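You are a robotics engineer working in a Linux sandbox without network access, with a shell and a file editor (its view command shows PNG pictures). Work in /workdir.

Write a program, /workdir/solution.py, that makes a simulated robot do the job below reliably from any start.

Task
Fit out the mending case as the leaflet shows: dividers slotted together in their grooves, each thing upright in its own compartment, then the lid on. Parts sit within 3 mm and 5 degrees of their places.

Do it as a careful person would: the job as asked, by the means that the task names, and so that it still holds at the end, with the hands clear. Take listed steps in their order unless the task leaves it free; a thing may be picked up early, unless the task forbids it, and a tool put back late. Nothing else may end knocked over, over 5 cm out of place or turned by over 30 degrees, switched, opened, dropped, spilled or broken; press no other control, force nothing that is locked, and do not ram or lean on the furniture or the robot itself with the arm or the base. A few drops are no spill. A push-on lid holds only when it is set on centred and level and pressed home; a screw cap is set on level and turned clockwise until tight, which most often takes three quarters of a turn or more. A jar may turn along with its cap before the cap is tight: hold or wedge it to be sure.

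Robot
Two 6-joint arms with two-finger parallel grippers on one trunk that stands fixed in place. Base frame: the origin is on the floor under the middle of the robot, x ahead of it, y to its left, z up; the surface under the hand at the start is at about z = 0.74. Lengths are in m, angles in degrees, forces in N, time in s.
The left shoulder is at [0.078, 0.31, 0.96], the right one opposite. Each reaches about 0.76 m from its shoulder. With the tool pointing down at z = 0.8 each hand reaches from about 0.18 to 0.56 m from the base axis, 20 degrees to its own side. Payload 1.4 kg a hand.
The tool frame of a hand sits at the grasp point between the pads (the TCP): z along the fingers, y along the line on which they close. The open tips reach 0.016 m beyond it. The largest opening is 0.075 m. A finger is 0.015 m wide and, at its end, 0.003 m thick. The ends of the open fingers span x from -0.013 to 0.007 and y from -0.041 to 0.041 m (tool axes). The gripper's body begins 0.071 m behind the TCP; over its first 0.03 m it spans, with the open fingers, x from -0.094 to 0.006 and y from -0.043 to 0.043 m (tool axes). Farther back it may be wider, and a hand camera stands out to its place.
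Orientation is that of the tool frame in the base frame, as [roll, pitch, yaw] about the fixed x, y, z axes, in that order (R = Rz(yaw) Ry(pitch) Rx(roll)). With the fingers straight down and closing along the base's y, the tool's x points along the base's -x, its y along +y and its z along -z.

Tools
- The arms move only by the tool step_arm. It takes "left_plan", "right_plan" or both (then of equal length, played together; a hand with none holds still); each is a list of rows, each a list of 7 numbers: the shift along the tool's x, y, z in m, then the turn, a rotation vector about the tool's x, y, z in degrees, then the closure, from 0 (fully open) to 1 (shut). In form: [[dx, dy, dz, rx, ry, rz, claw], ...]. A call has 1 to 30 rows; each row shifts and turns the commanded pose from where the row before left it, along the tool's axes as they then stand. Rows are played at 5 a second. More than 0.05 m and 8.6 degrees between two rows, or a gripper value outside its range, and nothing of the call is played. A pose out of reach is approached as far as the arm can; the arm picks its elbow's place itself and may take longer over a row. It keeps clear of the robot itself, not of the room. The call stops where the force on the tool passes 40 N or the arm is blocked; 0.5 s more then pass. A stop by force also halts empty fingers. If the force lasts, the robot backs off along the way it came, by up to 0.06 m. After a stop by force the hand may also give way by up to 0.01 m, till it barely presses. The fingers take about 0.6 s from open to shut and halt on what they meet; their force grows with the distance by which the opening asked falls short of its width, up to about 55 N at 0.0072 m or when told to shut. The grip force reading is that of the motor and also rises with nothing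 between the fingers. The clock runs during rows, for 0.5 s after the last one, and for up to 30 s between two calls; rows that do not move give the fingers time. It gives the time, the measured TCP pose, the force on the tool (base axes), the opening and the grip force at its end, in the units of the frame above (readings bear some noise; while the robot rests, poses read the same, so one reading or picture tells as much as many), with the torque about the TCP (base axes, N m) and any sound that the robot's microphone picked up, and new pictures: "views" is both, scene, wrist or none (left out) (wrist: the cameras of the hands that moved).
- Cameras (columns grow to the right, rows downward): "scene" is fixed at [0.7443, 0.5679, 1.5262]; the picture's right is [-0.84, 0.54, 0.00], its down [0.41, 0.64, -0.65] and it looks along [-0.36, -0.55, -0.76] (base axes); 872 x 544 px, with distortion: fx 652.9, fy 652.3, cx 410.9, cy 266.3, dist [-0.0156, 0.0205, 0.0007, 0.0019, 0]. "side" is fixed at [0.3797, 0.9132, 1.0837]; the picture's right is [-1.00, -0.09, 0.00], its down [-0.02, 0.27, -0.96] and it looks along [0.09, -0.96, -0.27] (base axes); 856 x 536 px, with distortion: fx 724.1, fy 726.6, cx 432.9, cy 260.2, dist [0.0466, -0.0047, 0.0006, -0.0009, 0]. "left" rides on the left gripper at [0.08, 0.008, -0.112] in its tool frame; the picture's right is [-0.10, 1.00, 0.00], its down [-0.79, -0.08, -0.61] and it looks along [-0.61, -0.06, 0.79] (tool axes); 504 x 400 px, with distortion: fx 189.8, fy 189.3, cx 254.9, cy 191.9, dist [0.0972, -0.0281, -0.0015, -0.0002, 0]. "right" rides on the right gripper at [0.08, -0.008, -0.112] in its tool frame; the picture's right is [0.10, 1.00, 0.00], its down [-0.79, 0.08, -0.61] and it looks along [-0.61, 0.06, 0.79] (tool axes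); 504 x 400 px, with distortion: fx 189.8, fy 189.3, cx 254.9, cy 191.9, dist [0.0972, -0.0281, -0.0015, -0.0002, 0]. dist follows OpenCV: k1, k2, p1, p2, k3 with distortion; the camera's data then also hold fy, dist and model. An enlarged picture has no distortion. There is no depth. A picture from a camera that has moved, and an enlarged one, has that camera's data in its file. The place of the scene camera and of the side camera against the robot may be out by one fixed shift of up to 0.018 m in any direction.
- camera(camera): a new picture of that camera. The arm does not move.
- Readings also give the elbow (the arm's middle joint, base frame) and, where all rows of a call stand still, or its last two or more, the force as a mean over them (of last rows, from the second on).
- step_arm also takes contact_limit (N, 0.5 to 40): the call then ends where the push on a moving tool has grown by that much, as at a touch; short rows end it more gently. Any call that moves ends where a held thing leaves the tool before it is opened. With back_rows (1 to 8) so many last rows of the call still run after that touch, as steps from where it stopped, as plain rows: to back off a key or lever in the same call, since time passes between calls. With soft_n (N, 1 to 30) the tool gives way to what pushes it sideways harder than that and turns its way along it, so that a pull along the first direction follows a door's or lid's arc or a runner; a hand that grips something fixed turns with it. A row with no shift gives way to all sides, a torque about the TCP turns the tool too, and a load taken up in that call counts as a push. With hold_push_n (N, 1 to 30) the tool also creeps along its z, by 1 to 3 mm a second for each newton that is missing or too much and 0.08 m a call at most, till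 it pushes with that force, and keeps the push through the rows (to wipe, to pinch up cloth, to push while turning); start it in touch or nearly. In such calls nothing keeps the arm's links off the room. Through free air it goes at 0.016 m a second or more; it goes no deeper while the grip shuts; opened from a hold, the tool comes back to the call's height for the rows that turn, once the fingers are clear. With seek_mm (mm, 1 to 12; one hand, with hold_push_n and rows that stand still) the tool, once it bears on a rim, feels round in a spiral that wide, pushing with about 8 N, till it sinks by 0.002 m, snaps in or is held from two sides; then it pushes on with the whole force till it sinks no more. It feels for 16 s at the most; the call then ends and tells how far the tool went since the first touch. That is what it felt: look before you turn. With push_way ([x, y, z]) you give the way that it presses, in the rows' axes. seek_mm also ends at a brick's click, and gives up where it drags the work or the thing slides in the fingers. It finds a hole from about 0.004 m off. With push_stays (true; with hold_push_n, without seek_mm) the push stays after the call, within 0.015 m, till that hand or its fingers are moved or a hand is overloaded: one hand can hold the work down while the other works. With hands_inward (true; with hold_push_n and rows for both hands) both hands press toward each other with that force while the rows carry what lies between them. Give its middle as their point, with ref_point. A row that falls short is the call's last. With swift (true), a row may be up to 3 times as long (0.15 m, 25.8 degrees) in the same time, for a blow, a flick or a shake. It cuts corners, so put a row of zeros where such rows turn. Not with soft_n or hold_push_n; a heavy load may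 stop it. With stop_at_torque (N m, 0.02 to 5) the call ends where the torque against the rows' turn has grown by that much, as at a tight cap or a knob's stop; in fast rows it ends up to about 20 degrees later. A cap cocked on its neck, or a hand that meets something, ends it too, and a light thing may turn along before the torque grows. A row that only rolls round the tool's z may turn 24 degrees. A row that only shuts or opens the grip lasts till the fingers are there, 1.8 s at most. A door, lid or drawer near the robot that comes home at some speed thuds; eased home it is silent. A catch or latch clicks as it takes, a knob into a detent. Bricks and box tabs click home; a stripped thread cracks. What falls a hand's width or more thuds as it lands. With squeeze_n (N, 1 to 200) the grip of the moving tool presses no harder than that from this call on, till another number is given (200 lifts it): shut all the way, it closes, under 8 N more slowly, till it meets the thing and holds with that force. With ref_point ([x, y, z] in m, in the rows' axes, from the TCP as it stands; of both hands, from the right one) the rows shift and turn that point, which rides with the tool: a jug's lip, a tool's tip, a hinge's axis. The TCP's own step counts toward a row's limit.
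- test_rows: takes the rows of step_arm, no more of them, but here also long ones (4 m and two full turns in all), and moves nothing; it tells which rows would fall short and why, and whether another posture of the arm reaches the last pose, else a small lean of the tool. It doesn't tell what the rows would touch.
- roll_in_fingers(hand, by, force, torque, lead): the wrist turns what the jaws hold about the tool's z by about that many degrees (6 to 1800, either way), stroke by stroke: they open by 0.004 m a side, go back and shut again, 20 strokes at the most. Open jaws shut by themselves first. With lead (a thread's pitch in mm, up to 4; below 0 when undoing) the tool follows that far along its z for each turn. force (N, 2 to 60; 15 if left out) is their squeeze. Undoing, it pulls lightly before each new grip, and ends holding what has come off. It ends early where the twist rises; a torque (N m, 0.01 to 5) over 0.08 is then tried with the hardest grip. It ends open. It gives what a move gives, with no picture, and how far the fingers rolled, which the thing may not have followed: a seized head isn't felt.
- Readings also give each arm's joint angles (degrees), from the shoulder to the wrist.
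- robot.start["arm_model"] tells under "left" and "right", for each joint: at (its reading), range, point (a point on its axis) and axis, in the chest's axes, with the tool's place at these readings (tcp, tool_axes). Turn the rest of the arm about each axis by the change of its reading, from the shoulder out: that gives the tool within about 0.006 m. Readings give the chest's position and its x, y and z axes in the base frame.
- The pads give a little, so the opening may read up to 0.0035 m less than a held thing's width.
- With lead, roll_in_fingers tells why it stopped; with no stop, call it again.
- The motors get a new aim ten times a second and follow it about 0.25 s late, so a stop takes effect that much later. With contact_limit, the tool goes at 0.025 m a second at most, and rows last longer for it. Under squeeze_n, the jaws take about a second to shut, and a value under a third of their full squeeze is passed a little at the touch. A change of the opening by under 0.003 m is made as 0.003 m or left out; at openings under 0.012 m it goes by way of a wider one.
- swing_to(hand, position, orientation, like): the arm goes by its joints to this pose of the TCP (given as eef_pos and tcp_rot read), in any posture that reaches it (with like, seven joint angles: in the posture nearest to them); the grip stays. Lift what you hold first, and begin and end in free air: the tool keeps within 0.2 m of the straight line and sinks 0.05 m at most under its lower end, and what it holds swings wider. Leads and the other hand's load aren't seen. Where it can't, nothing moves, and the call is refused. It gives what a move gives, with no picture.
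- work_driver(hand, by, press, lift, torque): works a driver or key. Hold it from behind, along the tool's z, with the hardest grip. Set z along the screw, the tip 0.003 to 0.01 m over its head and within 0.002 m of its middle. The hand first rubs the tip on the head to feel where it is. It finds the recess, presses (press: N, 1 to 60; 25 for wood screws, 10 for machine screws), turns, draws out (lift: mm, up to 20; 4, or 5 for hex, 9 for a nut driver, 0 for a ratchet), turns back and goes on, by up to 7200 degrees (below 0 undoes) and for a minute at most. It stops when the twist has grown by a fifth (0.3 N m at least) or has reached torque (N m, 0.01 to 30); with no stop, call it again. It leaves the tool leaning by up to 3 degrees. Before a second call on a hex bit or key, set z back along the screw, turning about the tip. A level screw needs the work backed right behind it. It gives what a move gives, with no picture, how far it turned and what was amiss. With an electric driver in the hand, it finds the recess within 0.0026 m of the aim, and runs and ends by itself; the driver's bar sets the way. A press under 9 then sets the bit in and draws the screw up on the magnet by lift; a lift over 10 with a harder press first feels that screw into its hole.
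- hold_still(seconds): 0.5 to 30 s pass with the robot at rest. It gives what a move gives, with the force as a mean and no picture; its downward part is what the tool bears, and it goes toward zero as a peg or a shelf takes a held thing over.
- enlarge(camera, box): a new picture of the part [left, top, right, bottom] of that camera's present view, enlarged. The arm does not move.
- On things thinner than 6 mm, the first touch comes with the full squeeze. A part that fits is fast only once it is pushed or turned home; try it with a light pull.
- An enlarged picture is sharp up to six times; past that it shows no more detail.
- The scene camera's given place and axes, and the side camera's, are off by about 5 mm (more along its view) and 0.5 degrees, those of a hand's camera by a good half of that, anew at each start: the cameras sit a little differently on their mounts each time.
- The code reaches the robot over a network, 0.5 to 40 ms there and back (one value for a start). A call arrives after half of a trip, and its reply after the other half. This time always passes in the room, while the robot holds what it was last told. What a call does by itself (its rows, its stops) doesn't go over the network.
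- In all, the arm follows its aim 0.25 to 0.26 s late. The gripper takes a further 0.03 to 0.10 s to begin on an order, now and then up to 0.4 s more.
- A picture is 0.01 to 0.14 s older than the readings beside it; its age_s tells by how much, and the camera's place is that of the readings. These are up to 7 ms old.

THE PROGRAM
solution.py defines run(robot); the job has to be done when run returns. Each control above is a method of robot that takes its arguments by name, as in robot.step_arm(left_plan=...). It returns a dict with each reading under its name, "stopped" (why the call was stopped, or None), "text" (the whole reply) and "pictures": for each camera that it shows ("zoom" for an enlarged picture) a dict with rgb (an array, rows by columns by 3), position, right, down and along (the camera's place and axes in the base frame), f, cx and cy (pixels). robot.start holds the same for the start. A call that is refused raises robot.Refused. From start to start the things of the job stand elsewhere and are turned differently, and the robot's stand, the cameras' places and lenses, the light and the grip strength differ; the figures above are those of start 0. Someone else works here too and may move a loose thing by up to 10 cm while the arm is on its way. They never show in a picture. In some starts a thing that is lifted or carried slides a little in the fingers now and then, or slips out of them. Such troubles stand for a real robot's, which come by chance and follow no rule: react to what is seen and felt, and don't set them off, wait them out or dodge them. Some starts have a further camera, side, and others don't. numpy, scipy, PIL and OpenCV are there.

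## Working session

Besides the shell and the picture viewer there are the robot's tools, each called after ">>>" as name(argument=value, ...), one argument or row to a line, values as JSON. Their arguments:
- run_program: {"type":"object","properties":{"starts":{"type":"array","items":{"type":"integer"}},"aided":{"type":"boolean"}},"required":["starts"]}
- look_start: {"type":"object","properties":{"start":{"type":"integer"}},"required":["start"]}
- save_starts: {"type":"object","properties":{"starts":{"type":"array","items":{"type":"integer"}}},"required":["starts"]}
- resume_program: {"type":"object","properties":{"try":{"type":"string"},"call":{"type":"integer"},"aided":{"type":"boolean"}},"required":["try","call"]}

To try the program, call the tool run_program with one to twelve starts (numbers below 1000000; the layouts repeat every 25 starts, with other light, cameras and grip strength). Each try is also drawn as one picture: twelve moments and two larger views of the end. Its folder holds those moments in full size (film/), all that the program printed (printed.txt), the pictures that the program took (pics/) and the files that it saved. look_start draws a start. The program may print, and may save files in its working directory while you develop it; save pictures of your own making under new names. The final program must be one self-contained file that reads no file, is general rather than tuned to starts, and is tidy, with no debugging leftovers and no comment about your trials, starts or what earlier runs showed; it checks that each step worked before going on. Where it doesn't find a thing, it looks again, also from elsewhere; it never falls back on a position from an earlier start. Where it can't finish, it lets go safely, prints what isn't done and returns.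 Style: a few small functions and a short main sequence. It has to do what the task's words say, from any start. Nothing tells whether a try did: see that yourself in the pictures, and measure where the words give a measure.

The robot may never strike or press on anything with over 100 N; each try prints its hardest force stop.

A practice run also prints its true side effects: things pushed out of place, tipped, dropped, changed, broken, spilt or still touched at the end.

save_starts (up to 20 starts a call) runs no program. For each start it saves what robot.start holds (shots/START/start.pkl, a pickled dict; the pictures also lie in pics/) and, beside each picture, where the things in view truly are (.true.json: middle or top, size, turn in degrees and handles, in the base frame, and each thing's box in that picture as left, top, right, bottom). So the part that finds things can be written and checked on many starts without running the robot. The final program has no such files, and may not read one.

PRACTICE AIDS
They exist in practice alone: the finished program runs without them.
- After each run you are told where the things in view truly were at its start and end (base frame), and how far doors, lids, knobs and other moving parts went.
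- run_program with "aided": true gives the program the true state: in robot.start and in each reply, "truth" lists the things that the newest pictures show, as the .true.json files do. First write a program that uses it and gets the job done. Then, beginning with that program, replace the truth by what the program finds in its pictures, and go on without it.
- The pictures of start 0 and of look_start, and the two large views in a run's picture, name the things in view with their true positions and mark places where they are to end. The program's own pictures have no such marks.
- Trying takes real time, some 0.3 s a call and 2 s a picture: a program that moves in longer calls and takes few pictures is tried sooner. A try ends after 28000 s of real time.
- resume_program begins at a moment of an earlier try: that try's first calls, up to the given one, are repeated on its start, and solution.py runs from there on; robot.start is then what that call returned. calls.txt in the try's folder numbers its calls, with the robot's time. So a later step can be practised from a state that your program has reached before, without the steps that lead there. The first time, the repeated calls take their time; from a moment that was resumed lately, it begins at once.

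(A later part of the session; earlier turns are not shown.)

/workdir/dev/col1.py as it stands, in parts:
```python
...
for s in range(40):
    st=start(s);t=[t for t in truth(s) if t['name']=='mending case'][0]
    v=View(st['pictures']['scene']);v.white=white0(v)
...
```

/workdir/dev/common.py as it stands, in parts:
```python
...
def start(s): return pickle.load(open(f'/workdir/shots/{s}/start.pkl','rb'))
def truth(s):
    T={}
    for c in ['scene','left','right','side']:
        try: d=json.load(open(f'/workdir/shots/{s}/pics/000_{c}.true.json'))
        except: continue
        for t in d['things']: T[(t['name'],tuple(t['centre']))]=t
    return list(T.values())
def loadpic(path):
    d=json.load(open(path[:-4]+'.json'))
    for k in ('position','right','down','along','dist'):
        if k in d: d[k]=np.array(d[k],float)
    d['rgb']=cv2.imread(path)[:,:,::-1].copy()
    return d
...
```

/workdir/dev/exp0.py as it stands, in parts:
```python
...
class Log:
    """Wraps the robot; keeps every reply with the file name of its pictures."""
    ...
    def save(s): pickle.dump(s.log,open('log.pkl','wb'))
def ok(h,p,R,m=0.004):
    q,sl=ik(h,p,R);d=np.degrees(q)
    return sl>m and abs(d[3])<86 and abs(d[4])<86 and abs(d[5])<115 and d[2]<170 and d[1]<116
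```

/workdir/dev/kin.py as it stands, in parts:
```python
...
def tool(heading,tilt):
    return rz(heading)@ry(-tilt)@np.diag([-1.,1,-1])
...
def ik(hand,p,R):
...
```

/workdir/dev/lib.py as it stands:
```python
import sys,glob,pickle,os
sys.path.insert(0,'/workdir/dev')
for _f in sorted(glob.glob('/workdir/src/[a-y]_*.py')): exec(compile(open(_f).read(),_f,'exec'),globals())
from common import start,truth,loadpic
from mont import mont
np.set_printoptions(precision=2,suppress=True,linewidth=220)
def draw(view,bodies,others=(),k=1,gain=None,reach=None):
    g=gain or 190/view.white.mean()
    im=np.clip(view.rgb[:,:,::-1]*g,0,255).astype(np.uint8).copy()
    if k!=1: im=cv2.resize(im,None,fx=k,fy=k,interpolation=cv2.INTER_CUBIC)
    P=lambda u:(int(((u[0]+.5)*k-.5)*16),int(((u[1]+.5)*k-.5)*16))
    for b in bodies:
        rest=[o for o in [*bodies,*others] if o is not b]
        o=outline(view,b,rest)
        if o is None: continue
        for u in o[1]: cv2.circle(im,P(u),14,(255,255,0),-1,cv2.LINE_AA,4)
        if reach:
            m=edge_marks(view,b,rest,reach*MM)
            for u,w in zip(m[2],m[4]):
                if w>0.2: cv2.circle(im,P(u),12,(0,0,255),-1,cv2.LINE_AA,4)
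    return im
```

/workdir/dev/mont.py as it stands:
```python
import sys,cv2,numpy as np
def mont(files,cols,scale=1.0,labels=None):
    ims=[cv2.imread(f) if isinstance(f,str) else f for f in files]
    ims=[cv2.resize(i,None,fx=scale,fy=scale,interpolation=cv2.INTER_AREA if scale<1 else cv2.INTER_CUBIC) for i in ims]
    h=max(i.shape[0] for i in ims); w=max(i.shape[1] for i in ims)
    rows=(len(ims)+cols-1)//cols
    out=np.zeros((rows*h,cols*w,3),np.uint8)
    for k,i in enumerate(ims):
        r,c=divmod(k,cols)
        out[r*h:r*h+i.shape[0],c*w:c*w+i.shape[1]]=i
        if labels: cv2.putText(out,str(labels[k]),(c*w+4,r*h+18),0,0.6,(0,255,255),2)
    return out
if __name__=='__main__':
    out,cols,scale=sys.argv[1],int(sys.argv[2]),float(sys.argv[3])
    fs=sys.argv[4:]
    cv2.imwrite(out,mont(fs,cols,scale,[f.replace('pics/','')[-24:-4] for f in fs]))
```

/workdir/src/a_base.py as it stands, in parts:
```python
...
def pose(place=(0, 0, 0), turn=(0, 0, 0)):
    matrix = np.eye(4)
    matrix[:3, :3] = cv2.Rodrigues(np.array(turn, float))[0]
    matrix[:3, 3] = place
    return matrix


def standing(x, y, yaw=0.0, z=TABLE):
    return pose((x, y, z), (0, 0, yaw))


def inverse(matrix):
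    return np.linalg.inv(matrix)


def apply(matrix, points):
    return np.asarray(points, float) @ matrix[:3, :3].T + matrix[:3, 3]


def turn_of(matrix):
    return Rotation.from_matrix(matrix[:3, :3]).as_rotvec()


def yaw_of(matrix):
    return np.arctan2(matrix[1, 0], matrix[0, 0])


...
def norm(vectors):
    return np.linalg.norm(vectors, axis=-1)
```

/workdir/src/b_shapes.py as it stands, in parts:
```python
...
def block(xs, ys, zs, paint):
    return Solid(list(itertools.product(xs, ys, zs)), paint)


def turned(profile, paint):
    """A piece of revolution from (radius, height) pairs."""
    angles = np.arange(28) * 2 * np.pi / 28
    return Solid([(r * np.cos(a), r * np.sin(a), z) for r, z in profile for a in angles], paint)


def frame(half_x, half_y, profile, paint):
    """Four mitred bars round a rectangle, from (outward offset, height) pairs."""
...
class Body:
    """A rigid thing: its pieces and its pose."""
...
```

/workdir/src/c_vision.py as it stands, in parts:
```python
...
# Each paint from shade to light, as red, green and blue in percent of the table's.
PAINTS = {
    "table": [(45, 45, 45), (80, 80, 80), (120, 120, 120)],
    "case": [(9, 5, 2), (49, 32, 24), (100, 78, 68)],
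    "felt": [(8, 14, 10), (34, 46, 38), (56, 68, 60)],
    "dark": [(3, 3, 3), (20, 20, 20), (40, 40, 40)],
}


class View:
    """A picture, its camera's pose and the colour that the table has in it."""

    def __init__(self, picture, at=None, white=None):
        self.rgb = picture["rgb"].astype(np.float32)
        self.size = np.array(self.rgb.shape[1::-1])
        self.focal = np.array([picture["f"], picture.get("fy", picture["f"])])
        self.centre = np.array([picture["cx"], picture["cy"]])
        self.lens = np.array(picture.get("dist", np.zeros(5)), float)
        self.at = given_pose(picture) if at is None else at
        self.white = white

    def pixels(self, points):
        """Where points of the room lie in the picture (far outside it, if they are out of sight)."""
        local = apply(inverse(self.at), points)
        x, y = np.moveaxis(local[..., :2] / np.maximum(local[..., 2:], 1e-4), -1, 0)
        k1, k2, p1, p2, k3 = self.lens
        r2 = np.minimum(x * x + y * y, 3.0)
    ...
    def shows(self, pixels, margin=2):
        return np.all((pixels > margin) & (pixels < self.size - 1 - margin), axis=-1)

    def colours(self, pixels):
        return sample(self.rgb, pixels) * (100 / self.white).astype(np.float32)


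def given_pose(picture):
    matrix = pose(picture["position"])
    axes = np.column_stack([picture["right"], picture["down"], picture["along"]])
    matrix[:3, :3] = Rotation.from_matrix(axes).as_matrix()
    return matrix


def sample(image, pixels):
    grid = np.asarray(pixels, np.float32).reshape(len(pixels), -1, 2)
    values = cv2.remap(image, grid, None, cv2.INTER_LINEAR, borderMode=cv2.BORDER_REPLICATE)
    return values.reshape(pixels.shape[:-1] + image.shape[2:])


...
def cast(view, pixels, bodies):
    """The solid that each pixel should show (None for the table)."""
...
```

View /workdir/view/m.png

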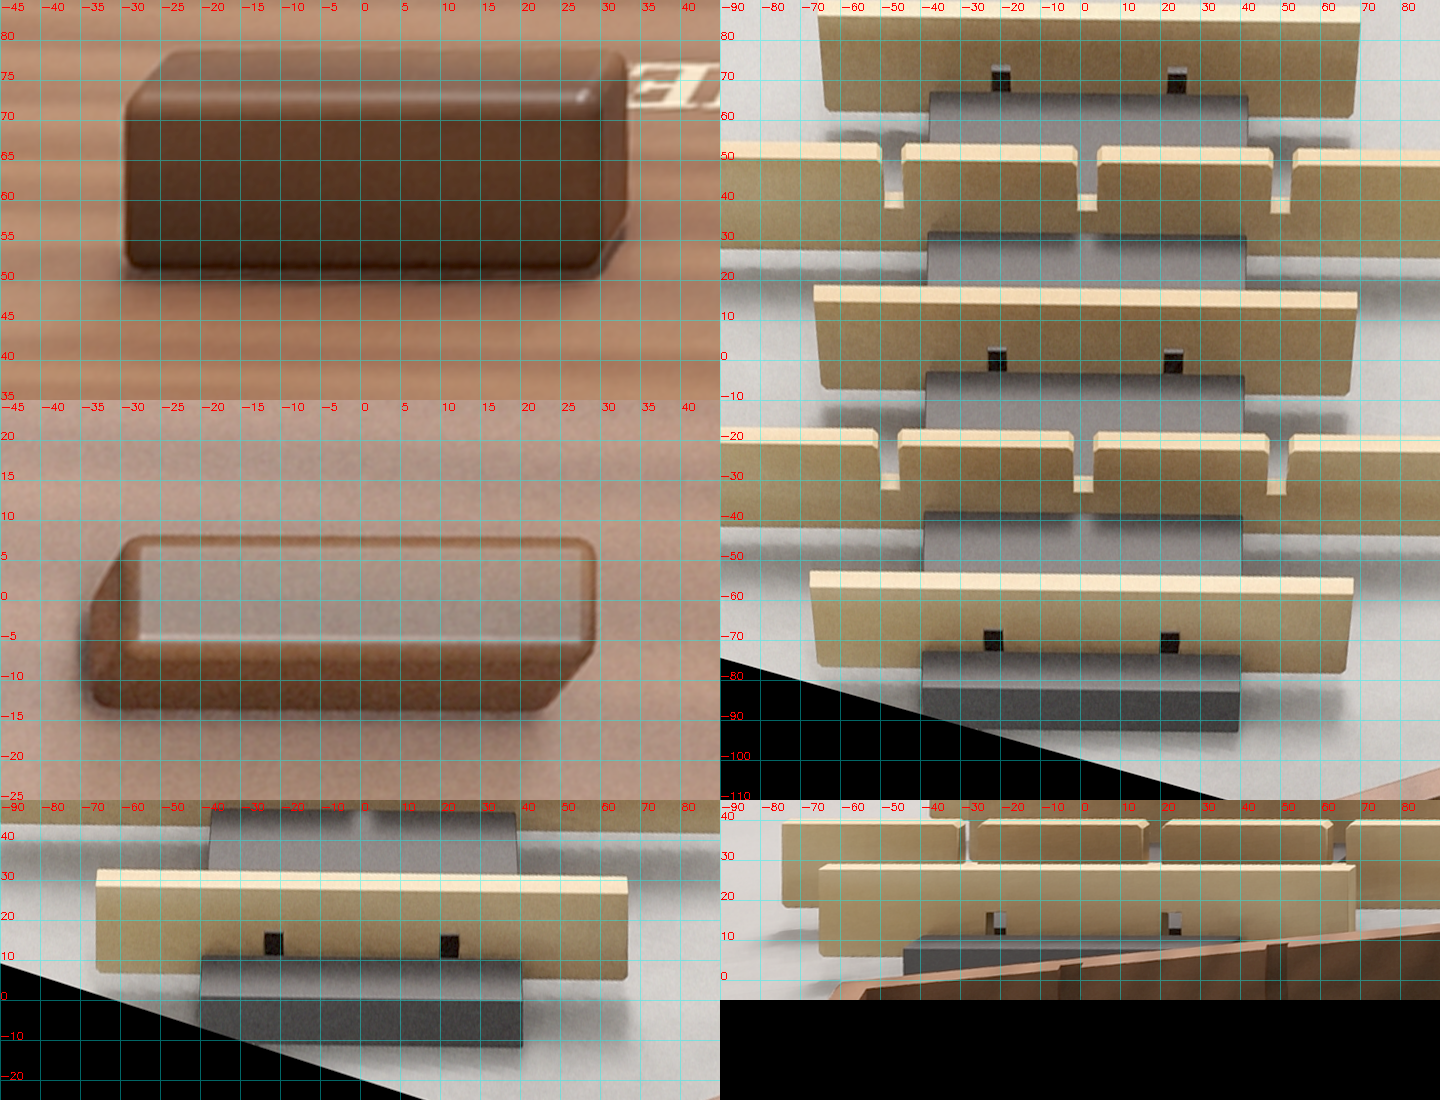

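```bash
cd /workdir && python3 dev/mont.py view/m.png 3 1.0 shots/{2,7,12,16}/pics/000_left.png shots/{2,7,12,19,23}/pics/000_right.png && sed -n 1,43p dev/err3.py
```

```text
from lib import *
import kin
L=pickle.load(open('/workdir/runs/005_start1/log.pkl','rb'))
def FK(h,q):
    p,R=kin.fk(h,q);T=np.eye(4);T[:3,:3]=R;T[:3,3]=p;return T
HAND=[Solid([(x,y,z) for x,y,z in[(3,42,18),(3,-42,18),(-13,42,18),(-13,-42,18),(8,70,-70),(8,-70,-70),(-95,70,-70),(-95,-70,-70)]],'dark')]
for h,z0 in(('left',[0.12,-0.09,0.2,-0.39,-0.43,0.89,-1.01,-0.04,1.62,4.24,-1.83,-3.16,-0.22,0.2,0.04]),('right',[-0.42,-0.33,-0.18,-0.54,0.48,-0.28,0.02,-2.13,-3.57,1.17,-1.01,-6.91,0.06,0.09,-0.02])):
    S=[]
    for i,(n,kw,r) in enumerate(L):
        if n!='camera' or kw['camera']!=h: continue
        pic=r['pictures'][h];v=View(pic)
        top=v.rgb[:200].reshape(-1,3);g=top.mean(1)+1;sat=(top.max(1)-top.min(1))/g
        m=(sat<0.2)&(g>np.percentile(g,60));v.white=np.median(top[m],0)
        rd=L[i-1][2]
        tcp=pose(rd[h+'_eef_pos'],Rotation.from_euler('xyz',rd[h+'_tcp_rot'],degrees=True).as_rotvec())
        S.append([v,v.at.copy(),tcp])
    cam0=np.mean([inverse(t)@c for v,c,t in S],0);cam0[:3,:3]=Rotation.from_matrix(cam0[:3,:3]).as_matrix()
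    print(cam0[:3,3]*1000,turn_of(cam0)/DEG, np.std([(inverse(t)@c)[:3,3]*1000 for v,c,t in S],0))
    Q=[kin.ik(h,(c@inverse(cam0))[:3,3],(c@inverse(cam0))[:3,:3])[0] for v,c,t in S]
    z=np.array(z0)
    def model(z,q): return FK(h,q+z[3:9]*DEG)@pose(z[9:12]*MM,z[12:15]*DEG)
    def casep(z): return standing(.486+z[0]*MM,.066+z[1]*MM,(-87.3+z[2])*DEG)
    for reach in(6,4,3):
        M=[]
        for (v,_,_),q in zip(S,Q):
            T=model(z,q);v.at=T@cam0
            M.append(edge_marks(v,Body('c',CASE,casep(z)),[Body('h',HAND,T)],reach*MM))
        def res(z,split=False):
            out=[]
            for (v,pts,seen,nn,w,_),q in zip(M,Q):
                v.at=model(z,q)@cam0
                out.append((((v.pixels(apply(casep(z),pts))-seen)*nn).sum(1))[w>0.3])
            if split: return out
            return np.r_[np.concatenate(out),z[:3]/1,z[3:9]/5,z[9:12]/4,z[12:15]/0.5]
        z=least_squares(res,z,loss='cauchy',f_scale=0.5).x
    print(h,z)
    for (v,pts,seen,nn,w,_),q,e in zip(M,Q,res(z,True)):
        # residual rigid motion explained by small joint errors
        def r2(d):
            v.at=model(z,q+d*DEG)@cam0
            return np.r_[(((v.pixels(apply(casep(z),pts))-seen)*nn).sum(1))[w>0.3],d/0.2]
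        d=least_squares(r2,np.zeros(6),loss='cauchy',f_scale=0.5).x
        print(q/DEG,len(e),'%.2f %.2f'%(np.median(e),np.median(np.abs(e))),'-> %.2f'%np.median(np.abs(r2(d))),d)
```

View /workdir/view/m.png

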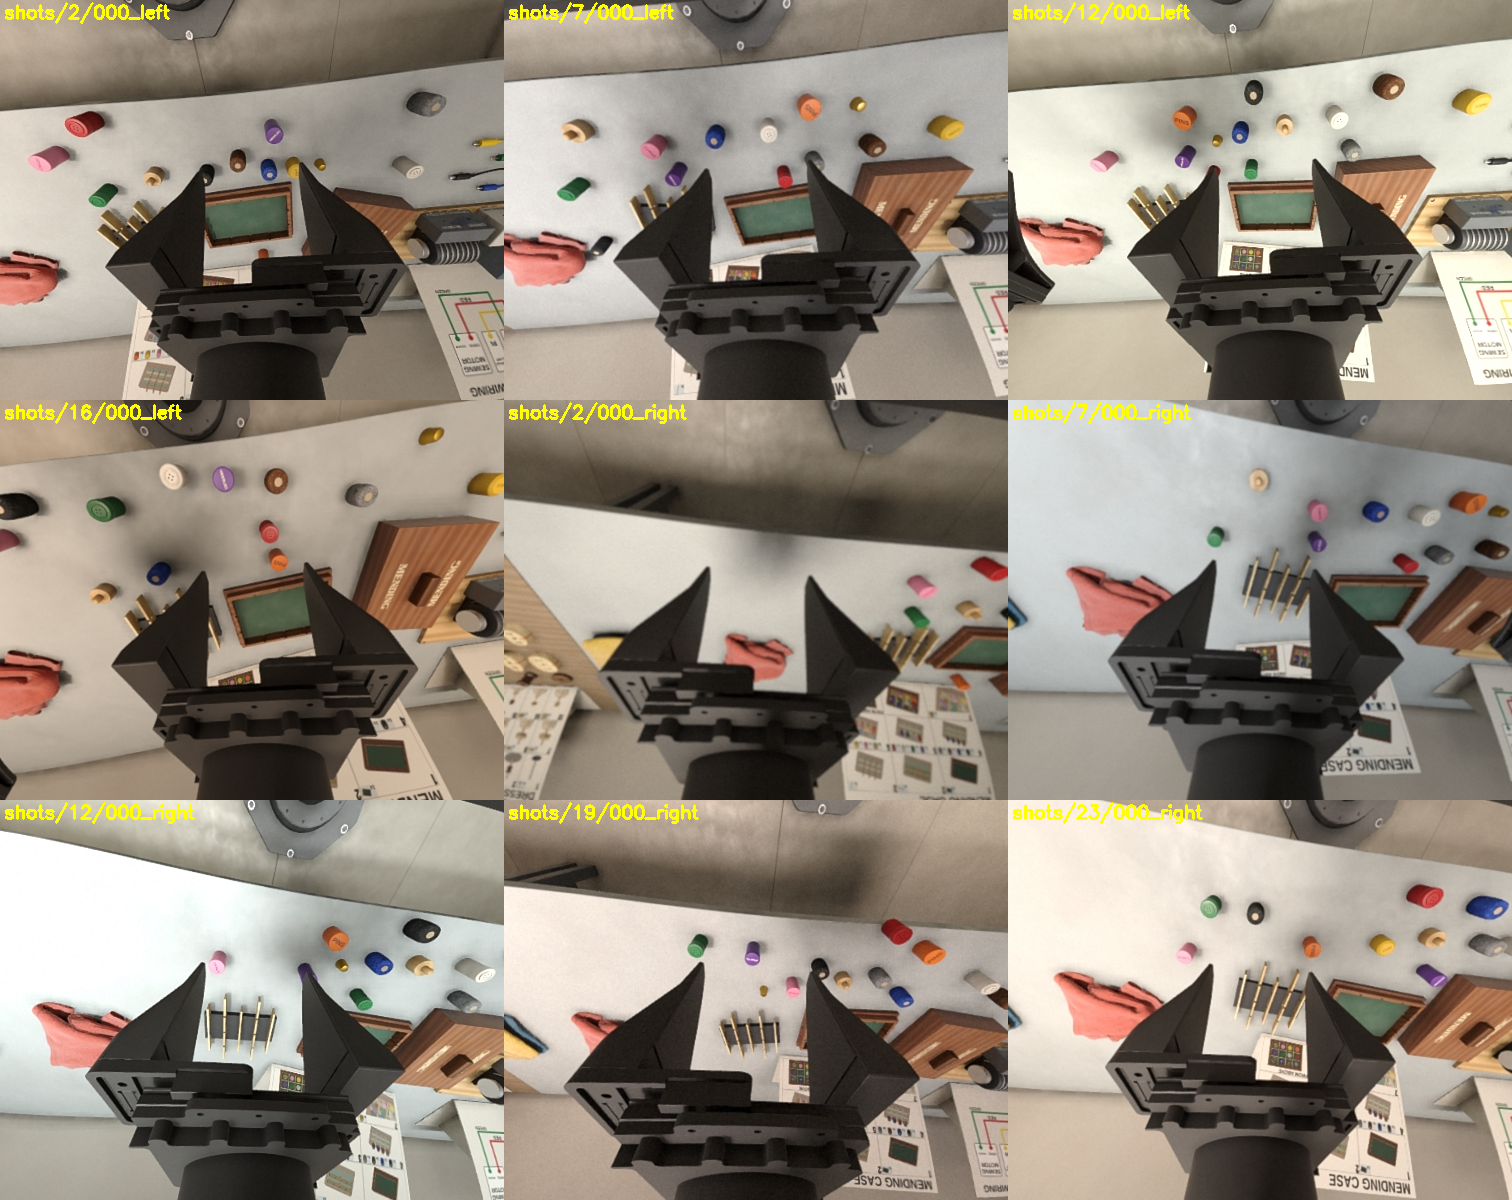

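```bash
cd /workdir && python3 - <<'EOF'
s=open('src/b_shapes.py').read()
s=s[:s.index('CASE = ')]
s+='''def tube(radius, height, paint):
    """A tube whose cap stands a little proud."""
    return [turned([(radius - 0.5, 0), (radius, height - 11), (radius, height - 1), (radius - 1, height)], paint)]


def ball_of_wool(paint):
    return [turned([(12.4, 0), (13.6, 2), (14.5, 11), (14.5, 31), (13.6, 39), (11, 42)], paint)]


def divider(half, notches=()):
    """A divider with its origin in the middle of its lower edge, cut where it is notched from above."""
    cuts = [-half, *(x + side for x in notches for side in (-2.4, 2.4)), half]
    tall = [block(ends, (-2, 2), (0, 22), "ply") for ends in zip(cuts[::2], cuts[1::2])]
    return tall + [block((x - 2.4, x + 2.4), (-2, 2), (0, 11), "ply") for x in notches]


FLOOR, RIM, LEDGE = 6 * MM, 28 * MM, 11.4 * MM
CASE = (frame(94, 64, [(0, 0), (0, 28), (6.6, 28), (8, 26.4), (8, 0)], "case")
        + frame(94, 64, [(8, 0), (8, 11.4), (13.7, 11.4), (13.7, 0)], "case")
        + [block((-94, 94), (-64, 64), (0, 6), "felt")])
LID = [block((-107.7, 107.7), (-77.7, 77.7), (0, 48.6), "case"), block((-30, 30), (-7, 7), (48.6, 70.6), "case")]
RACK = [block((-40, 40), (-81, 81), (0, 11), "rack")]
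LONG, SHORT = divider(96.5, (-48, 0, 48)), divider(66.5)

# The things in the leaflet's order: back row, middle row, front row, each from left to right.
THINGS = {
    "grey wool": ball_of_wool("grey"),
    "brown wool": ball_of_wool("brown"),
    "blue wool": ball_of_wool("blue"),
    "black wool": ball_of_wool("black"),
    "red button tube": tube(13.5, 42.3, "red"),
    "white button tube": tube(13.5, 42.3, "white"),
    "green button tube": tube(13.5, 42.3, "green"),
    "needle case": tube(13.5, 46, "purple"),
    "pin pot": tube(15, 37, "orange"),
    "wax": [turned([(15, 0), (15, 31.5), (11, 35)], "yellow")],
    "chalk": tube(14, 40, "pink"),
    "stand": [turned([(15, 0), (15, 23), (14, 24)], "wood"), turned([(5.75, 24), (5.75, 36), (3.6, 39)], "wood")],
    "thimble": [turned([(9.8, 0), (8, 17.5), (6, 21)], "gold")],
}
'''
open('src/b_shapes.py','w').write(s)
EOF
cat > dev/col2.py <<'EOF'
from lib import *
from collections import defaultdict
NAME={'grey darning wool':'grey wool','brown darning wool':'brown wool','blue darning wool':'blue wool','black darning wool':'black wool','purple needle case':'needle case','orange pin pot':'pin pot','yellow beeswax block':'wax'}
def white0(v):
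    g=np.mgrid[0.3:0.7:0.01,-0.3:0.4:0.01].reshape(2,-1).T
    px=v.pixels(np.c_[g,np.full(len(g),TABLE)]);c=sample(v.rgb,px[v.shows(px)][:,None])[:,0]
    b=c.mean(1);sat=(c.max(1)-c.min(1))/(b+1)
    return np.median(c[(sat<0.25)&(b>np.percentile(b,45))],0)
def bodies(T):
    B=[]
    for t in T:
        n=NAME.get(t['name'],t['name']);x,y=t['centre'][:2]
        if n in THINGS: B.append(Body(n,THINGS[n],standing(x,y)))
        elif 'divider' in n: B.append(Body(n,LONG if 'long' in n else SHORT,standing(x,y,t['yaw']*DEG,TABLE+FLOOR)))
        elif n=='mending case': B.insert(0,Body(n,CASE,standing(x,y,t['yaw']*DEG)))
    d=[b for b in B if 'divider' in b.name]
    if len(d)==5: B.append(Body('rack',RACK,standing(*np.mean([b.at[:2,3] for b in d],0),yaw_of(d[0].at))))
    return B
def collect(v,B,D):
    for b in B:
        P=v.pixels(apply(b.at,np.concatenate([x.corners for x in b.solids])));lo,hi=P.min(0),P.max(0)
        px=np.random.default_rng(0).uniform(lo,hi,(300,2));px=px[v.shows(px)]
        if not len(px): continue
        e=max(1.2,0.003*v.focal[0]/norm(b.at[:3,3]-v.at[:3,3]))*(0.4 if 'div' in b.name else 1)
        H=cast(v,px+e*np.array([[0,0],[1,0],[-1,0],[0,1],[0,-1]])[:,None],B).reshape(5,-1)
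        Pn=np.array([[x.paint if x else 'table' for x in r] for r in H]);ok=(Pn==Pn[0]).all(0)&(Pn[0]==b.solids[-1].paint)
        D[b.solids[-1].paint].append(v.colours(px[:,None])[ok,0])
def report(D):
    for p in D:
        c=np.concatenate(D[p]);b=c.mean(1);print('%-7s'%p,end=' ')
        for q in(3,15,50,85,97):
            m=np.abs(b-np.percentile(b,q))<2.5
            print(tuple(int(x) for x in np.median(c[m],0).round()),'%.0f'%norm(1.48*np.median(np.abs(c[m]-np.median(c[m],0)),0)),end=' ')
        print()
if __name__=='__main__':
    D=defaultdict(list)
    for p in 'grey brown blue black red white green purple orange yellow pink wood gold ply rack'.split(): PAINTS.setdefault(p,[(0,0,0),(1,1,1)])
    for s in range(40):
        st=start(s);B=bodies(truth(s))
        for cam in('scene','side'):
            v=View(st['pictures'][cam]);v.white=white0(v)
            b,f=fit([v],B[0],[],[12,12,12,.5,.5,.3],reaches=(25,12,6,3))
            if f<0.8: continue
            v.at=B[0].at@inverse(b.at)@v.at
            collect(v,B,D)
    report(D)
    D=defaultdict(list)
    st=pickle.load(open('runs/009_start0/log.pkl','rb'))[0][2];B=bodies(truth(0))
    B2=[Body(n,THINGS[n],standing(*p)) for n,p in(('chalk',(.360,-.2132)),('thimble',(.3748,-.1314)),('stand',(.3693,-.0558)))]+[Body('lid',LID,standing(.57,.32,-.05))]
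    for c,ns in(('side',range(3,9)),('scene',range(10,16))):
        v=View(st['pictures'][c]);v.white=white0(v)
        b,f=fit([v],B[0],[],[12,12,12,.5,.5,.5],reaches=(25,12,6,3,2));corr=B[0].at@inverse(b.at)
        for n in ns:
            p=loadpic(f'runs/009_start0/pics/{n:03d}_zoom.png');collect(View(p,corr@given_pose(p),v.white),B+B2,D)
    report({k:D[k] for k in('pink','gold','wood','case','white')})
EOF
dev/py dev/col2.py
```

```text
felt    (35, 44, 37) 3 (40, 51, 43) 3 (45, 57, 49) 3 (50, 63, 54) 3 (53, 65, 57) 3 
ply     (38, 29, 17) 4 (46, 36, 22) 4 (64, 52, 35) 4 (96, 85, 67) 5 (128, 118, 99) 7 
grey    (21, 21, 20) 3 (29, 29, 28) 3 (46, 45, 45) 3 (77, 75, 75) 4 (105, 98, 88) 5 
brown   (17, 10, 6) 3 (22, 13, 8) 3 (34, 21, 14) 3 (61, 42, 30) 4 (110, 98, 84) 3 
blue    (6, 10, 24) 3 (10, 15, 36) 4 (16, 24, 57) 4 (34, 47, 89) 6 (96, 91, 97) 10 
black   (7, 7, 6) 2 (10, 10, 9) 3 (17, 16, 15) 3 (36, 34, 33) 4 (100, 93, 84) 3 
red     (33, 9, 8) 4 (43, 11, 11) 4 (58, 15, 15) 4 (94, 30, 30) 7 (104, 41, 42) 7 
white   (45, 43, 39) 3 (59, 56, 52) 3 (75, 72, 67) 3 (117, 114, 110) 4 (130, 126, 122) 3 
green   (12, 21, 14) 5 (14, 28, 17) 4 (20, 39, 23) 4 (36, 69, 45) 5 (49, 83, 58) 6 
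purple  (19, 14, 23) 6 (26, 17, 34) 4 (34, 22, 45) 4 (66, 44, 82) 5 (96, 78, 106) 6 
orange  (49, 22, 12) 5 (61, 28, 15) 5 (78, 38, 18) 5 (118, 67, 35) 8 (128, 77, 47) 10 
yellow  (49, 37, 13) 4 (60, 46, 15) 4 (81, 64, 19) 4 (121, 100, 43) 7 (105, 101, 99) 4 
rack    (16, 16, 15) 3 (21, 20, 20) 3 (42, 40, 40) 3 (55, 53, 53) 3 (60, 59, 59) 3 
pink    (60, 33, 40) 3 (66, 36, 45) 3 (71, 40, 49) 3 (88, 57, 65) 6 (127, 90, 103) 3 
gold    (59, 42, 11) 3 (68, 50, 13) 3 (72, 55, 16) 3 (110, 89, 37) 2 (128, 122, 84) 2 
wood    (50, 36, 23) 4 (55, 41, 26) 4 (59, 46, 29) 3 (104, 87, 68) 3 (118, 101, 81) 3 
case    (28, 18, 12) 3 (33, 21, 16) 4 (76, 54, 40) 4 (83, 65, 57) 3 (113, 103, 89) 3 
white   (53, 50, 47) 3 (59, 56, 53) 3 (67, 65, 61) 3 (117, 112, 108) 2 (118, 113, 109) 2 
```

```bash
cd /workdir && cat > /tmp/a.py <<'EOF'
from lib import *
import kin
from exp0 import ok
for tilt in(0,10,20,30,35,40,45,50,55):
    out=[]
    for z in (0.772,0.81,0.85):
      for hd in (0,25,45):
        r=0.3
        while ok('right',np.array([0.06+r,-0.3,z]),kin.tool(hd*DEG,tilt*DEG),0.004) : r+=0.002
        out.append(r)
    print(tilt,np.round(np.array(out)*1000))
B={'L':np.array([0.06,0.3]),'R':np.array([0.06,-0.3])}
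for s in range(25):
    T=truth(s);d=lambda t,h:norm(np.array(t['centre'][:2])-B[h])
    th=sorted([(min(d(t,'L'),d(t,'R')),t['centre'][:2]) for t in T if 'divider' not in t['name'] and t['name']!='mending case'])[::-1]
    c=[t for t in T if t['name']=='mending case'][0]
    dv=sorted([t for t in T if 'divider' in t['name']],key=lambda t:t['centre'][1])
    print(s,c['centre'][:2],c['yaw'],'| div',' '.join('%d/%d'%(1000*d(t,'R'),1000*d(t,'L')) for t in dv[::2]),dv[0]['yaw'],'| far',' '.join('%d'%(1000*a) for a,b in th[:3]),th[0][1])
EOF
dev/py /tmp/a.py
```

```text
0 [486. 490. 498. 482. 484. 494. 472. 476. 484.]
10 [528. 528. 528. 522. 522. 524. 514. 514. 514.]
20 [572. 568. 560. 566. 562. 554. 556. 552. 544.]
30 [614. 606. 588. 608. 600. 584. 600. 592. 574.]
35 [634. 624. 602. 630. 620. 598. 622. 612. 590.]
40 [652. 642. 616. 650. 638. 612. 644. 632. 606.]
45 [672. 658. 630. 670. 656. 626. 664. 650. 620.]
50 [688. 674. 642. 688. 672. 640. 682. 668. 634.]
55 [704. 690. 654. 704. 688. 654. 700. 684. 648.]
0 [0.512, 0.07] -91.0 | div 441/688 477/653 520/625 162.0 | far 638 597 392 [0.65, 0.055]
1 [0.486, 0.066] -87.0 | div 443/676 472/632 508/593 171.0 | far 400 362 338 [0.365, 0.041]
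2 [0.574, 0.173] 93.0 | div 584/698 594/646 612/598 -167.0 | far 665 463 451 [0.719, 0.205]
3 [0.511, 0.23] -89.0 | div 585/650 599/598 620/551 -165.0 | far 475 403 400 [0.529, 0.377]
4 [0.544, 0.174] 170.0 | div 549/662 570/617 600/575 -175.0 | far 589 464 415 [0.635, -0.172]
5 [0.574, 0.069] -81.0 | div 468/699 486/649 514/605 178.0 | far 547 376 374 [0.607, -0.297]
6 [0.592, 0.086] -77.0 | div 491/723 512/678 540/637 175.0 | far 451 425 416 [0.407, 0.011]
7 [0.519, 0.073] -84.0 | div 438/682 463/637 497/594 173.0 | far 499 398 371 [0.557, -0.351]
8 [0.619, 0.079] -97.0 | div 551/749 575/710 604/676 173.0 | far 443 443 402 [0.426, -0.049]
9 [0.53, 0.158] -172.0 | div 471/602 503/556 541/515 -180.0 | far 536 398 389 [0.586, -0.195]
10 [0.645, 0.175] -90.0 | div 651/747 638/684 633/624 -150.0 | far 493 463 461 [0.533, -0.158]
11 [0.587, 0.087] -79.0 | div 535/754 533/696 539/640 -167.0 | far 427 399 397 [0.412, -0.058]
12 [0.56, 0.13] -92.0 | div 518/720 530/669 552/623 -177.0 | far 483 428 425 [0.442, 0.004]
13 [0.565, 0.018] -84.0 | div 420/712 446/670 480/631 166.0 | far 435 429 390 [0.425, 0.062]
14 [0.609, 0.179] -100.0 | div 636/740 641/688 656/641 -166.0 | far 448 428 416 [0.413, -0.023]
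15 [0.602, 0.024] -96.0 | div 524/784 535/737 556/694 176.0 | far 498 486 470 [0.471, 0.018]
16 [0.514, 0.182] -86.0 | div 501/619 529/572 564/531 -178.0 | far 424 351 334 [0.383, -0.025]
17 [0.528, 0.029] -89.0 | div 457/723 481/680 512/641 170.0 | far 634 398 395 [0.694, -0.293]
18 [0.5, 0.029] -91.0 | div 492/750 496/695 511/643 -176.0 | far 361 334 320 [0.385, 0.142]
19 [0.651, 0.034] -87.0 | div 652/869 645/815 646/764 -169.0 | far 490 483 447 [0.508, 0.1]
20 [0.505, 0.084] -93.0 | div 442/675 461/623 488/575 -180.0 | far 422 395 355 [0.38, 0.024]
21 [0.565, 0.09] -8.0 | div 548/738 552/683 565/631 -170.0 | far 433 407 389 [0.387, 0.015]
22 [0.52, 0.184] 6.0 | div 537/665 564/623 597/585 180.0 | far 585 469 433 [0.639, -0.214]
23 [0.525, 0.03] -95.0 | div 446/725 464/676 491/633 174.0 | far 401 388 360 [0.347, -0.019]
24 [0.595, 0.125] -90.0 | div 530/721 546/673 570/629 -178.0 | far 491 460 437 [0.477, 0.039]
```

```bash
cd /workdir && python3 - <<'EOF'
s=open('src/c_vision.py').read()
a=s.index('PAINTS = {');b=s.index('class View')
s=s[:a]+'''PAINTS = {
    "table": [(45, 45, 45), (120, 120, 120)],
    "hand": [(3, 3, 3), (40, 40, 40)],
    "case": [(9, 5, 2), (49, 32, 24), (100, 78, 68)],
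    "felt": [(8, 14, 10), (34, 46, 38), (56, 68, 60)],
    "rack": [(12, 12, 12), (60, 59, 59)],
    "ply": [(30, 22, 12), (64, 52, 35), (132, 122, 102)],
    "grey": [(16, 16, 15), (80, 78, 78)],
    "brown": [(10, 6, 4), (34, 21, 14), (72, 50, 36)],
    "blue": [(4, 7, 18), (16, 24, 57), (42, 56, 100)],
    "black": [(3, 3, 3), (34, 32, 31)],
    "core": [(70, 61, 52), (120, 108, 93)],
    "red": [(24, 6, 5), (58, 15, 15), (110, 40, 41)],
    "white": [(45, 43, 39), (75, 72, 67), (130, 126, 121)],
    "green": [(8, 16, 10), (20, 39, 23), (52, 88, 61)],
    "purple": [(14, 9, 19), (34, 22, 45), (96, 70, 116)],
    "orange": [(40, 17, 9), (78, 38, 18), (132, 78, 45)],
    "yellow": [(40, 30, 10), (81, 64, 19), (130, 110, 52)],
    "pink": [(50, 27, 33), (72, 41, 50), (132, 94, 107)],
    "wood": [(42, 30, 19), (60, 46, 30), (124, 106, 86)],
    "gold": [(40, 28, 8), (72, 55, 16), (110, 89, 37), (128, 122, 84)],
}


'''+s[b:]
open('src/c_vision.py','w').write(s)
EOF
cat > src/d_arm.py <<'EOF'


# ---------------------------------------------------------------- arms

UPPER_ARM, FOREARM, WRIST, BEND = 0.264, 0.2522, 0.0742, 13.77 * DEG
TOOL = np.array([0.0442, 0, 0.166])
FULL_WIDTH = 0.075


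def pointing(place, heading, tilt):
    """A hand pose: the fingers close level and lean from straight down towards the heading."""
    return pose(place, (0, 0, heading)) @ pose(turn=(0, np.pi - tilt, 0))


def forward(base, joints):
    """The tool's pose for the angles of base, shoulder, elbow, wrist pitch, wrist swing and roll."""
    turn, shoulder, elbow, pitch, swing, roll = joints
    return (pose(base, (0, 0, turn)) @ pose((0.02, 0, 0), (0, shoulder, 0))
            @ pose((0, 0, UPPER_ARM), (0, elbow - BEND, 0)) @ pose((0, 0, FOREARM), (0, pitch + BEND, 0))
            @ pose((0, 0, WRIST), (swing, 0, 0)) @ pose(turn=(0, 0, roll)) @ pose(TOOL))


def backward(base, at):
    """The joint angles for a pose of the tool, and the reach left over (m; below 0 if it is out of reach)."""
    wrist = apply(at, -TOOL) - base
    turn = np.arctan2(wrist[1], wrist[0])
    axes = pose(turn=(0, 0, -turn))[:3, :3] @ at[:3, :3]
    lean = np.arctan2(axes[0, 2], axes[2, 2]) % (2 * np.pi)
    swing, roll = -np.arcsin(axes[1, 2]), np.arctan2(axes[1, 0], axes[1, 1])
    out, up = np.hypot(*wrist[:2]) - 0.02 - WRIST * np.sin(lean), wrist[2] - WRIST * np.cos(lean)
    span = np.hypot(out, up)
    fold = np.arccos(np.clip((span ** 2 - UPPER_ARM ** 2 - FOREARM ** 2) / (2 * UPPER_ARM * FOREARM), -1, 1))
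    shoulder = np.arctan2(out, up) - np.arctan2(FOREARM * np.sin(fold), UPPER_ARM + FOREARM * np.cos(fold))
    joints = np.array([turn, shoulder, fold + BEND, lean - shoulder - fold - BEND, swing, roll])
    free = np.min(np.array([100, 112, 162, 86, 84, 112]) - np.abs(joints) / DEG) * 2 * MM
    return joints, min(UPPER_ARM + FOREARM - span, free, np.hypot(*wrist[:2]) - 0.08)


def arc(base, start, end, pace):
    """Poses from start to end round the arm's base, at most pace (m) and 7 degrees apart."""
    ends = []
    for at in (start, end):
        turn = np.arctan2(*(at[:3, 3] - base)[1::-1])
        ends.append((turn, inverse(pose(base, (0, 0, turn))) @ at))
    (first, near), (last, far) = ends
    twist, sweep = turn_of(inverse(near) @ far), last - first
    length = np.hypot(norm(far[:3, 3] - near[:3, 3]), sweep * max(near[0, 3], far[0, 3]))
    count = int(max(1, np.ceil(length / pace), np.ceil((abs(sweep) + norm(twist)) / (7 * DEG))))
    return [pose(base, (0, 0, first + share * sweep)) @ pose(share * (far[:3, 3] - near[:3, 3]))
            @ near @ pose(turn=share * twist) for share in np.arange(1, count + 1) / count]
EOF
cat > solution.py <<'EOF'
import sys,os,time
sys.path.insert(0,'/workdir/dev')
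from lib import *
from exp0 import Log
class A:
    def __init__(s,robot,h):
        s.robot,s.h=robot,h;s.base=np.array([0.06,0.3 if h=='left' else -0.3,0.96]);s.rec=[]
    def read(s,r): return pose(r[s.h+'_eef_pos'],Rotation.from_euler('xyz',r[s.h+'_tcp_rot'],degrees=True).as_rotvec())
    def swing(s,at):
        r=s.robot.swing_to(hand=s.h,position=at[:3,3].tolist(),orientation=Rotation.from_matrix(at[:3,:3]).as_euler('xyz',degrees=True).tolist());s.aim=at;s.rec.append(('swing',at,s.read(r)));return r
    def go(s,at,pace=0.04,tag='',**kw):
        rows=[]
        for p in arc(s.base,s.aim,at,pace):
            d=inverse(s.aim)@p;rows.append([*d[:3,3],*(turn_of(d)/DEG),0.]);s.aim=p
            if backward(s.base,p)[1]<0: print('unreach',p[:3,3])
        r=s.robot.step_arm(**{s.h+'_plan':np.array(rows).tolist()},**kw);s.rec.append((tag,at,s.read(r)))
        if r['stopped'] or 'out of reach' in r['text']: print(r['stopped'],r['text'][-200:])
        return r
def viewpoint(target,heading,tilt,distance):
    at=pointing((0,0,0),heading,tilt)
    at[:3,3]=target-apply(at,(0.08-distance*np.sin(15*DEG),0,-0.112+distance*np.cos(15*DEG)))
    return at
def run(robot):
    robot=Log(robot)
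    arms={h:A(robot,h) for h in('left','right')}
    C=np.array(robot.start['truth'][0]['centre'])
    park={h:pointing((0.24,0.45*s,0.93),0.6*s,0) for h,s in(('left',1),('right',-1))}
    for h in arms: arms[h].swing(park[h])
    for h,spots in(('left',[(0.38,0.42,0),(0.52,0.36,20),(0.44,0.15,15),(0.34,0.14,0)]),('right',[(0.38,-0.3,0),(0.52,-0.2,20),(0.36,-0.05,0)])):
        a=arms[h]
        for x,y,t in spots: a.go(pointing((x,y,0.95),0,t*DEG),tag='survey',views='wrist')
        az=np.arctan2(*(C-a.base)[1::-1])
        for hd,t0,d0 in((0,0,0.24),(45,10,0.25),(-45,10,0.25),(0,35,0.40),(20,25,0.22)):
            c=[viewpoint(C,az+hd*DEG*k,(t0+i*5)*DEG,d0+j*0.03) for k,i,j in sorted(itertools.product((1,.7,.4),range(7),range(7)),key=lambda z:z[1]+z[2]+(1-z[0])*8)]
            c=[p for p in c if backward(a.base,p)[1]>0.015 and p[2,3]>0.84]
            if c: a.go(c[0],tag='cal',views='wrist')
        rng=np.random.default_rng(1)
        P=pointing((0.46,0.04*(1 if h=='left' else -1),0.86),0,25*DEG);a.go(P,tag='big')
        if int(os.getcwd().split('start')[-1])<3:
          for size in(20,8,4,2,1):
            for i in range(8):
                d=rng.normal(size=3);d*=size*MM/norm(d)
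                if i%2: d=np.array([0,0,size*MM*(-1)**(i//2)])
                a.go(pose(d)@a.aim,tag='s%d'%size)
          a.go(a.aim,tag='still');a.go(a.aim,tag='still')
        a.go(park[h],tag='park')
    robot.save();pickle.dump({h:a.rec for h,a in arms.items()},open('rec.pkl','wb'))
EOF
dev/py - <<'EOF'
from lib import *
import kin
b=np.array([0.06,0.3,0.96]);at=pointing((0.4,0.1,0.8),0.3,0.4);q,s=backward(b,at);print(q/DEG,s,np.abs(forward(b,q)-at).max(),kin.ik('left',at[:3,3],kin.tool(0.3,0.4))[0]/DEG)
print({tuple(start(s)['chest position']) for s in range(40)})
print([(j['range']) for j in start(0)['arm_model']['left']['joints']] if 'joints' in start(0)['arm_model']['left'] else start(0)['arm_model']['left'])
EOF
```

```text
[-33.14  30.43 108.69  25.78 -17.44 -48.  ] 0.10662675186837188 2.220446049250313e-16 [-33.13  30.47 108.69  25.73 -17.44 -47.99]
{(0.0, -0.0002, 0.9598), (-0.0, 0.0002, 0.9602), (-0.0001, -0.0001, 0.96), (0.0001, -0.0, 0.9601), (-0.0, 0.0, 0.9599), (0.0, 0.0003, 0.96), (0.0, -0.0001, 0.9599), (-0.0001, 0.0001, 0.9602), (-0.0, -0.0002, 0.9601), (0.0, 0.0002, 0.96), (-0.0001, -0.0001, 0.9599), (0.0001, -0.0, 0.96), (0.0002, -0.0, 0.9599), (-0.0, -0.0002, 0.96), (0.0001, 0.0002, 0.9601), (-0.0001, 0.0001, 0.9599), (-0.0, 0.0, 0.9602), (0.0, 0.0001, 0.9599), (0.0001, 0.0001, 0.9602), (0.0, 0.0, 0.9601), (0.0002, -0.0001, 0.9598), (0.0, 0.0, 0.96), (-0.0001, -0.0001, 0.9602), (0.0001, 0.0001, 0.9601), (0.0001, -0.0001, 0.9599), (-0.0, -0.0001, 0.9601), (-0.0001, 0.0002, 0.9602), (-0.0001, -0.0001, 0.9601), (-0.0, 0.0001, 0.9598)}
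{'at': [-28.73, 5.51, 0.0, 104.13, 70.61, 90.62, -28.72], 'range': [[-148.0, 173.0], [-88.0, 118.0], [0.0, 0.0], [2.0, 175.0], [-88.0, 88.0], [2.0, 178.0], [-118.0, 118.0]], 'point': [[0.06, 0.3, -0.0409], [0.0776, 0.3096, 0.0], [0.0776, 0.3096, 0.0], [0.0998, 0.3218, 0.2628], [0.3198, 0.4424, 0.237], [0.3542, 0.4612, 0.1628], [0.3192, 0.4425, 0.1277]], 'axis': [[0.0, 0.0, -1.0], [-0.4807, 0.8769, 0.0], [0.0, 0.0, 0.0], [-0.4807, 0.8769, 0.0], [-0.4807, 0.8769, 0.0], [0.8769, 0.4807, -0.0043], [0.009, -0.0075, 0.9999]], 'slides': [False, False, False, False, False, False, False], 'tcp': [0.274, 0.4435, -0.0029], 'tool_axes': [[-1.0, -0.0001, 0.009], [-0.0001, 1.0, 0.0075], [-0.009, 0.0075, -0.9999]]}
```

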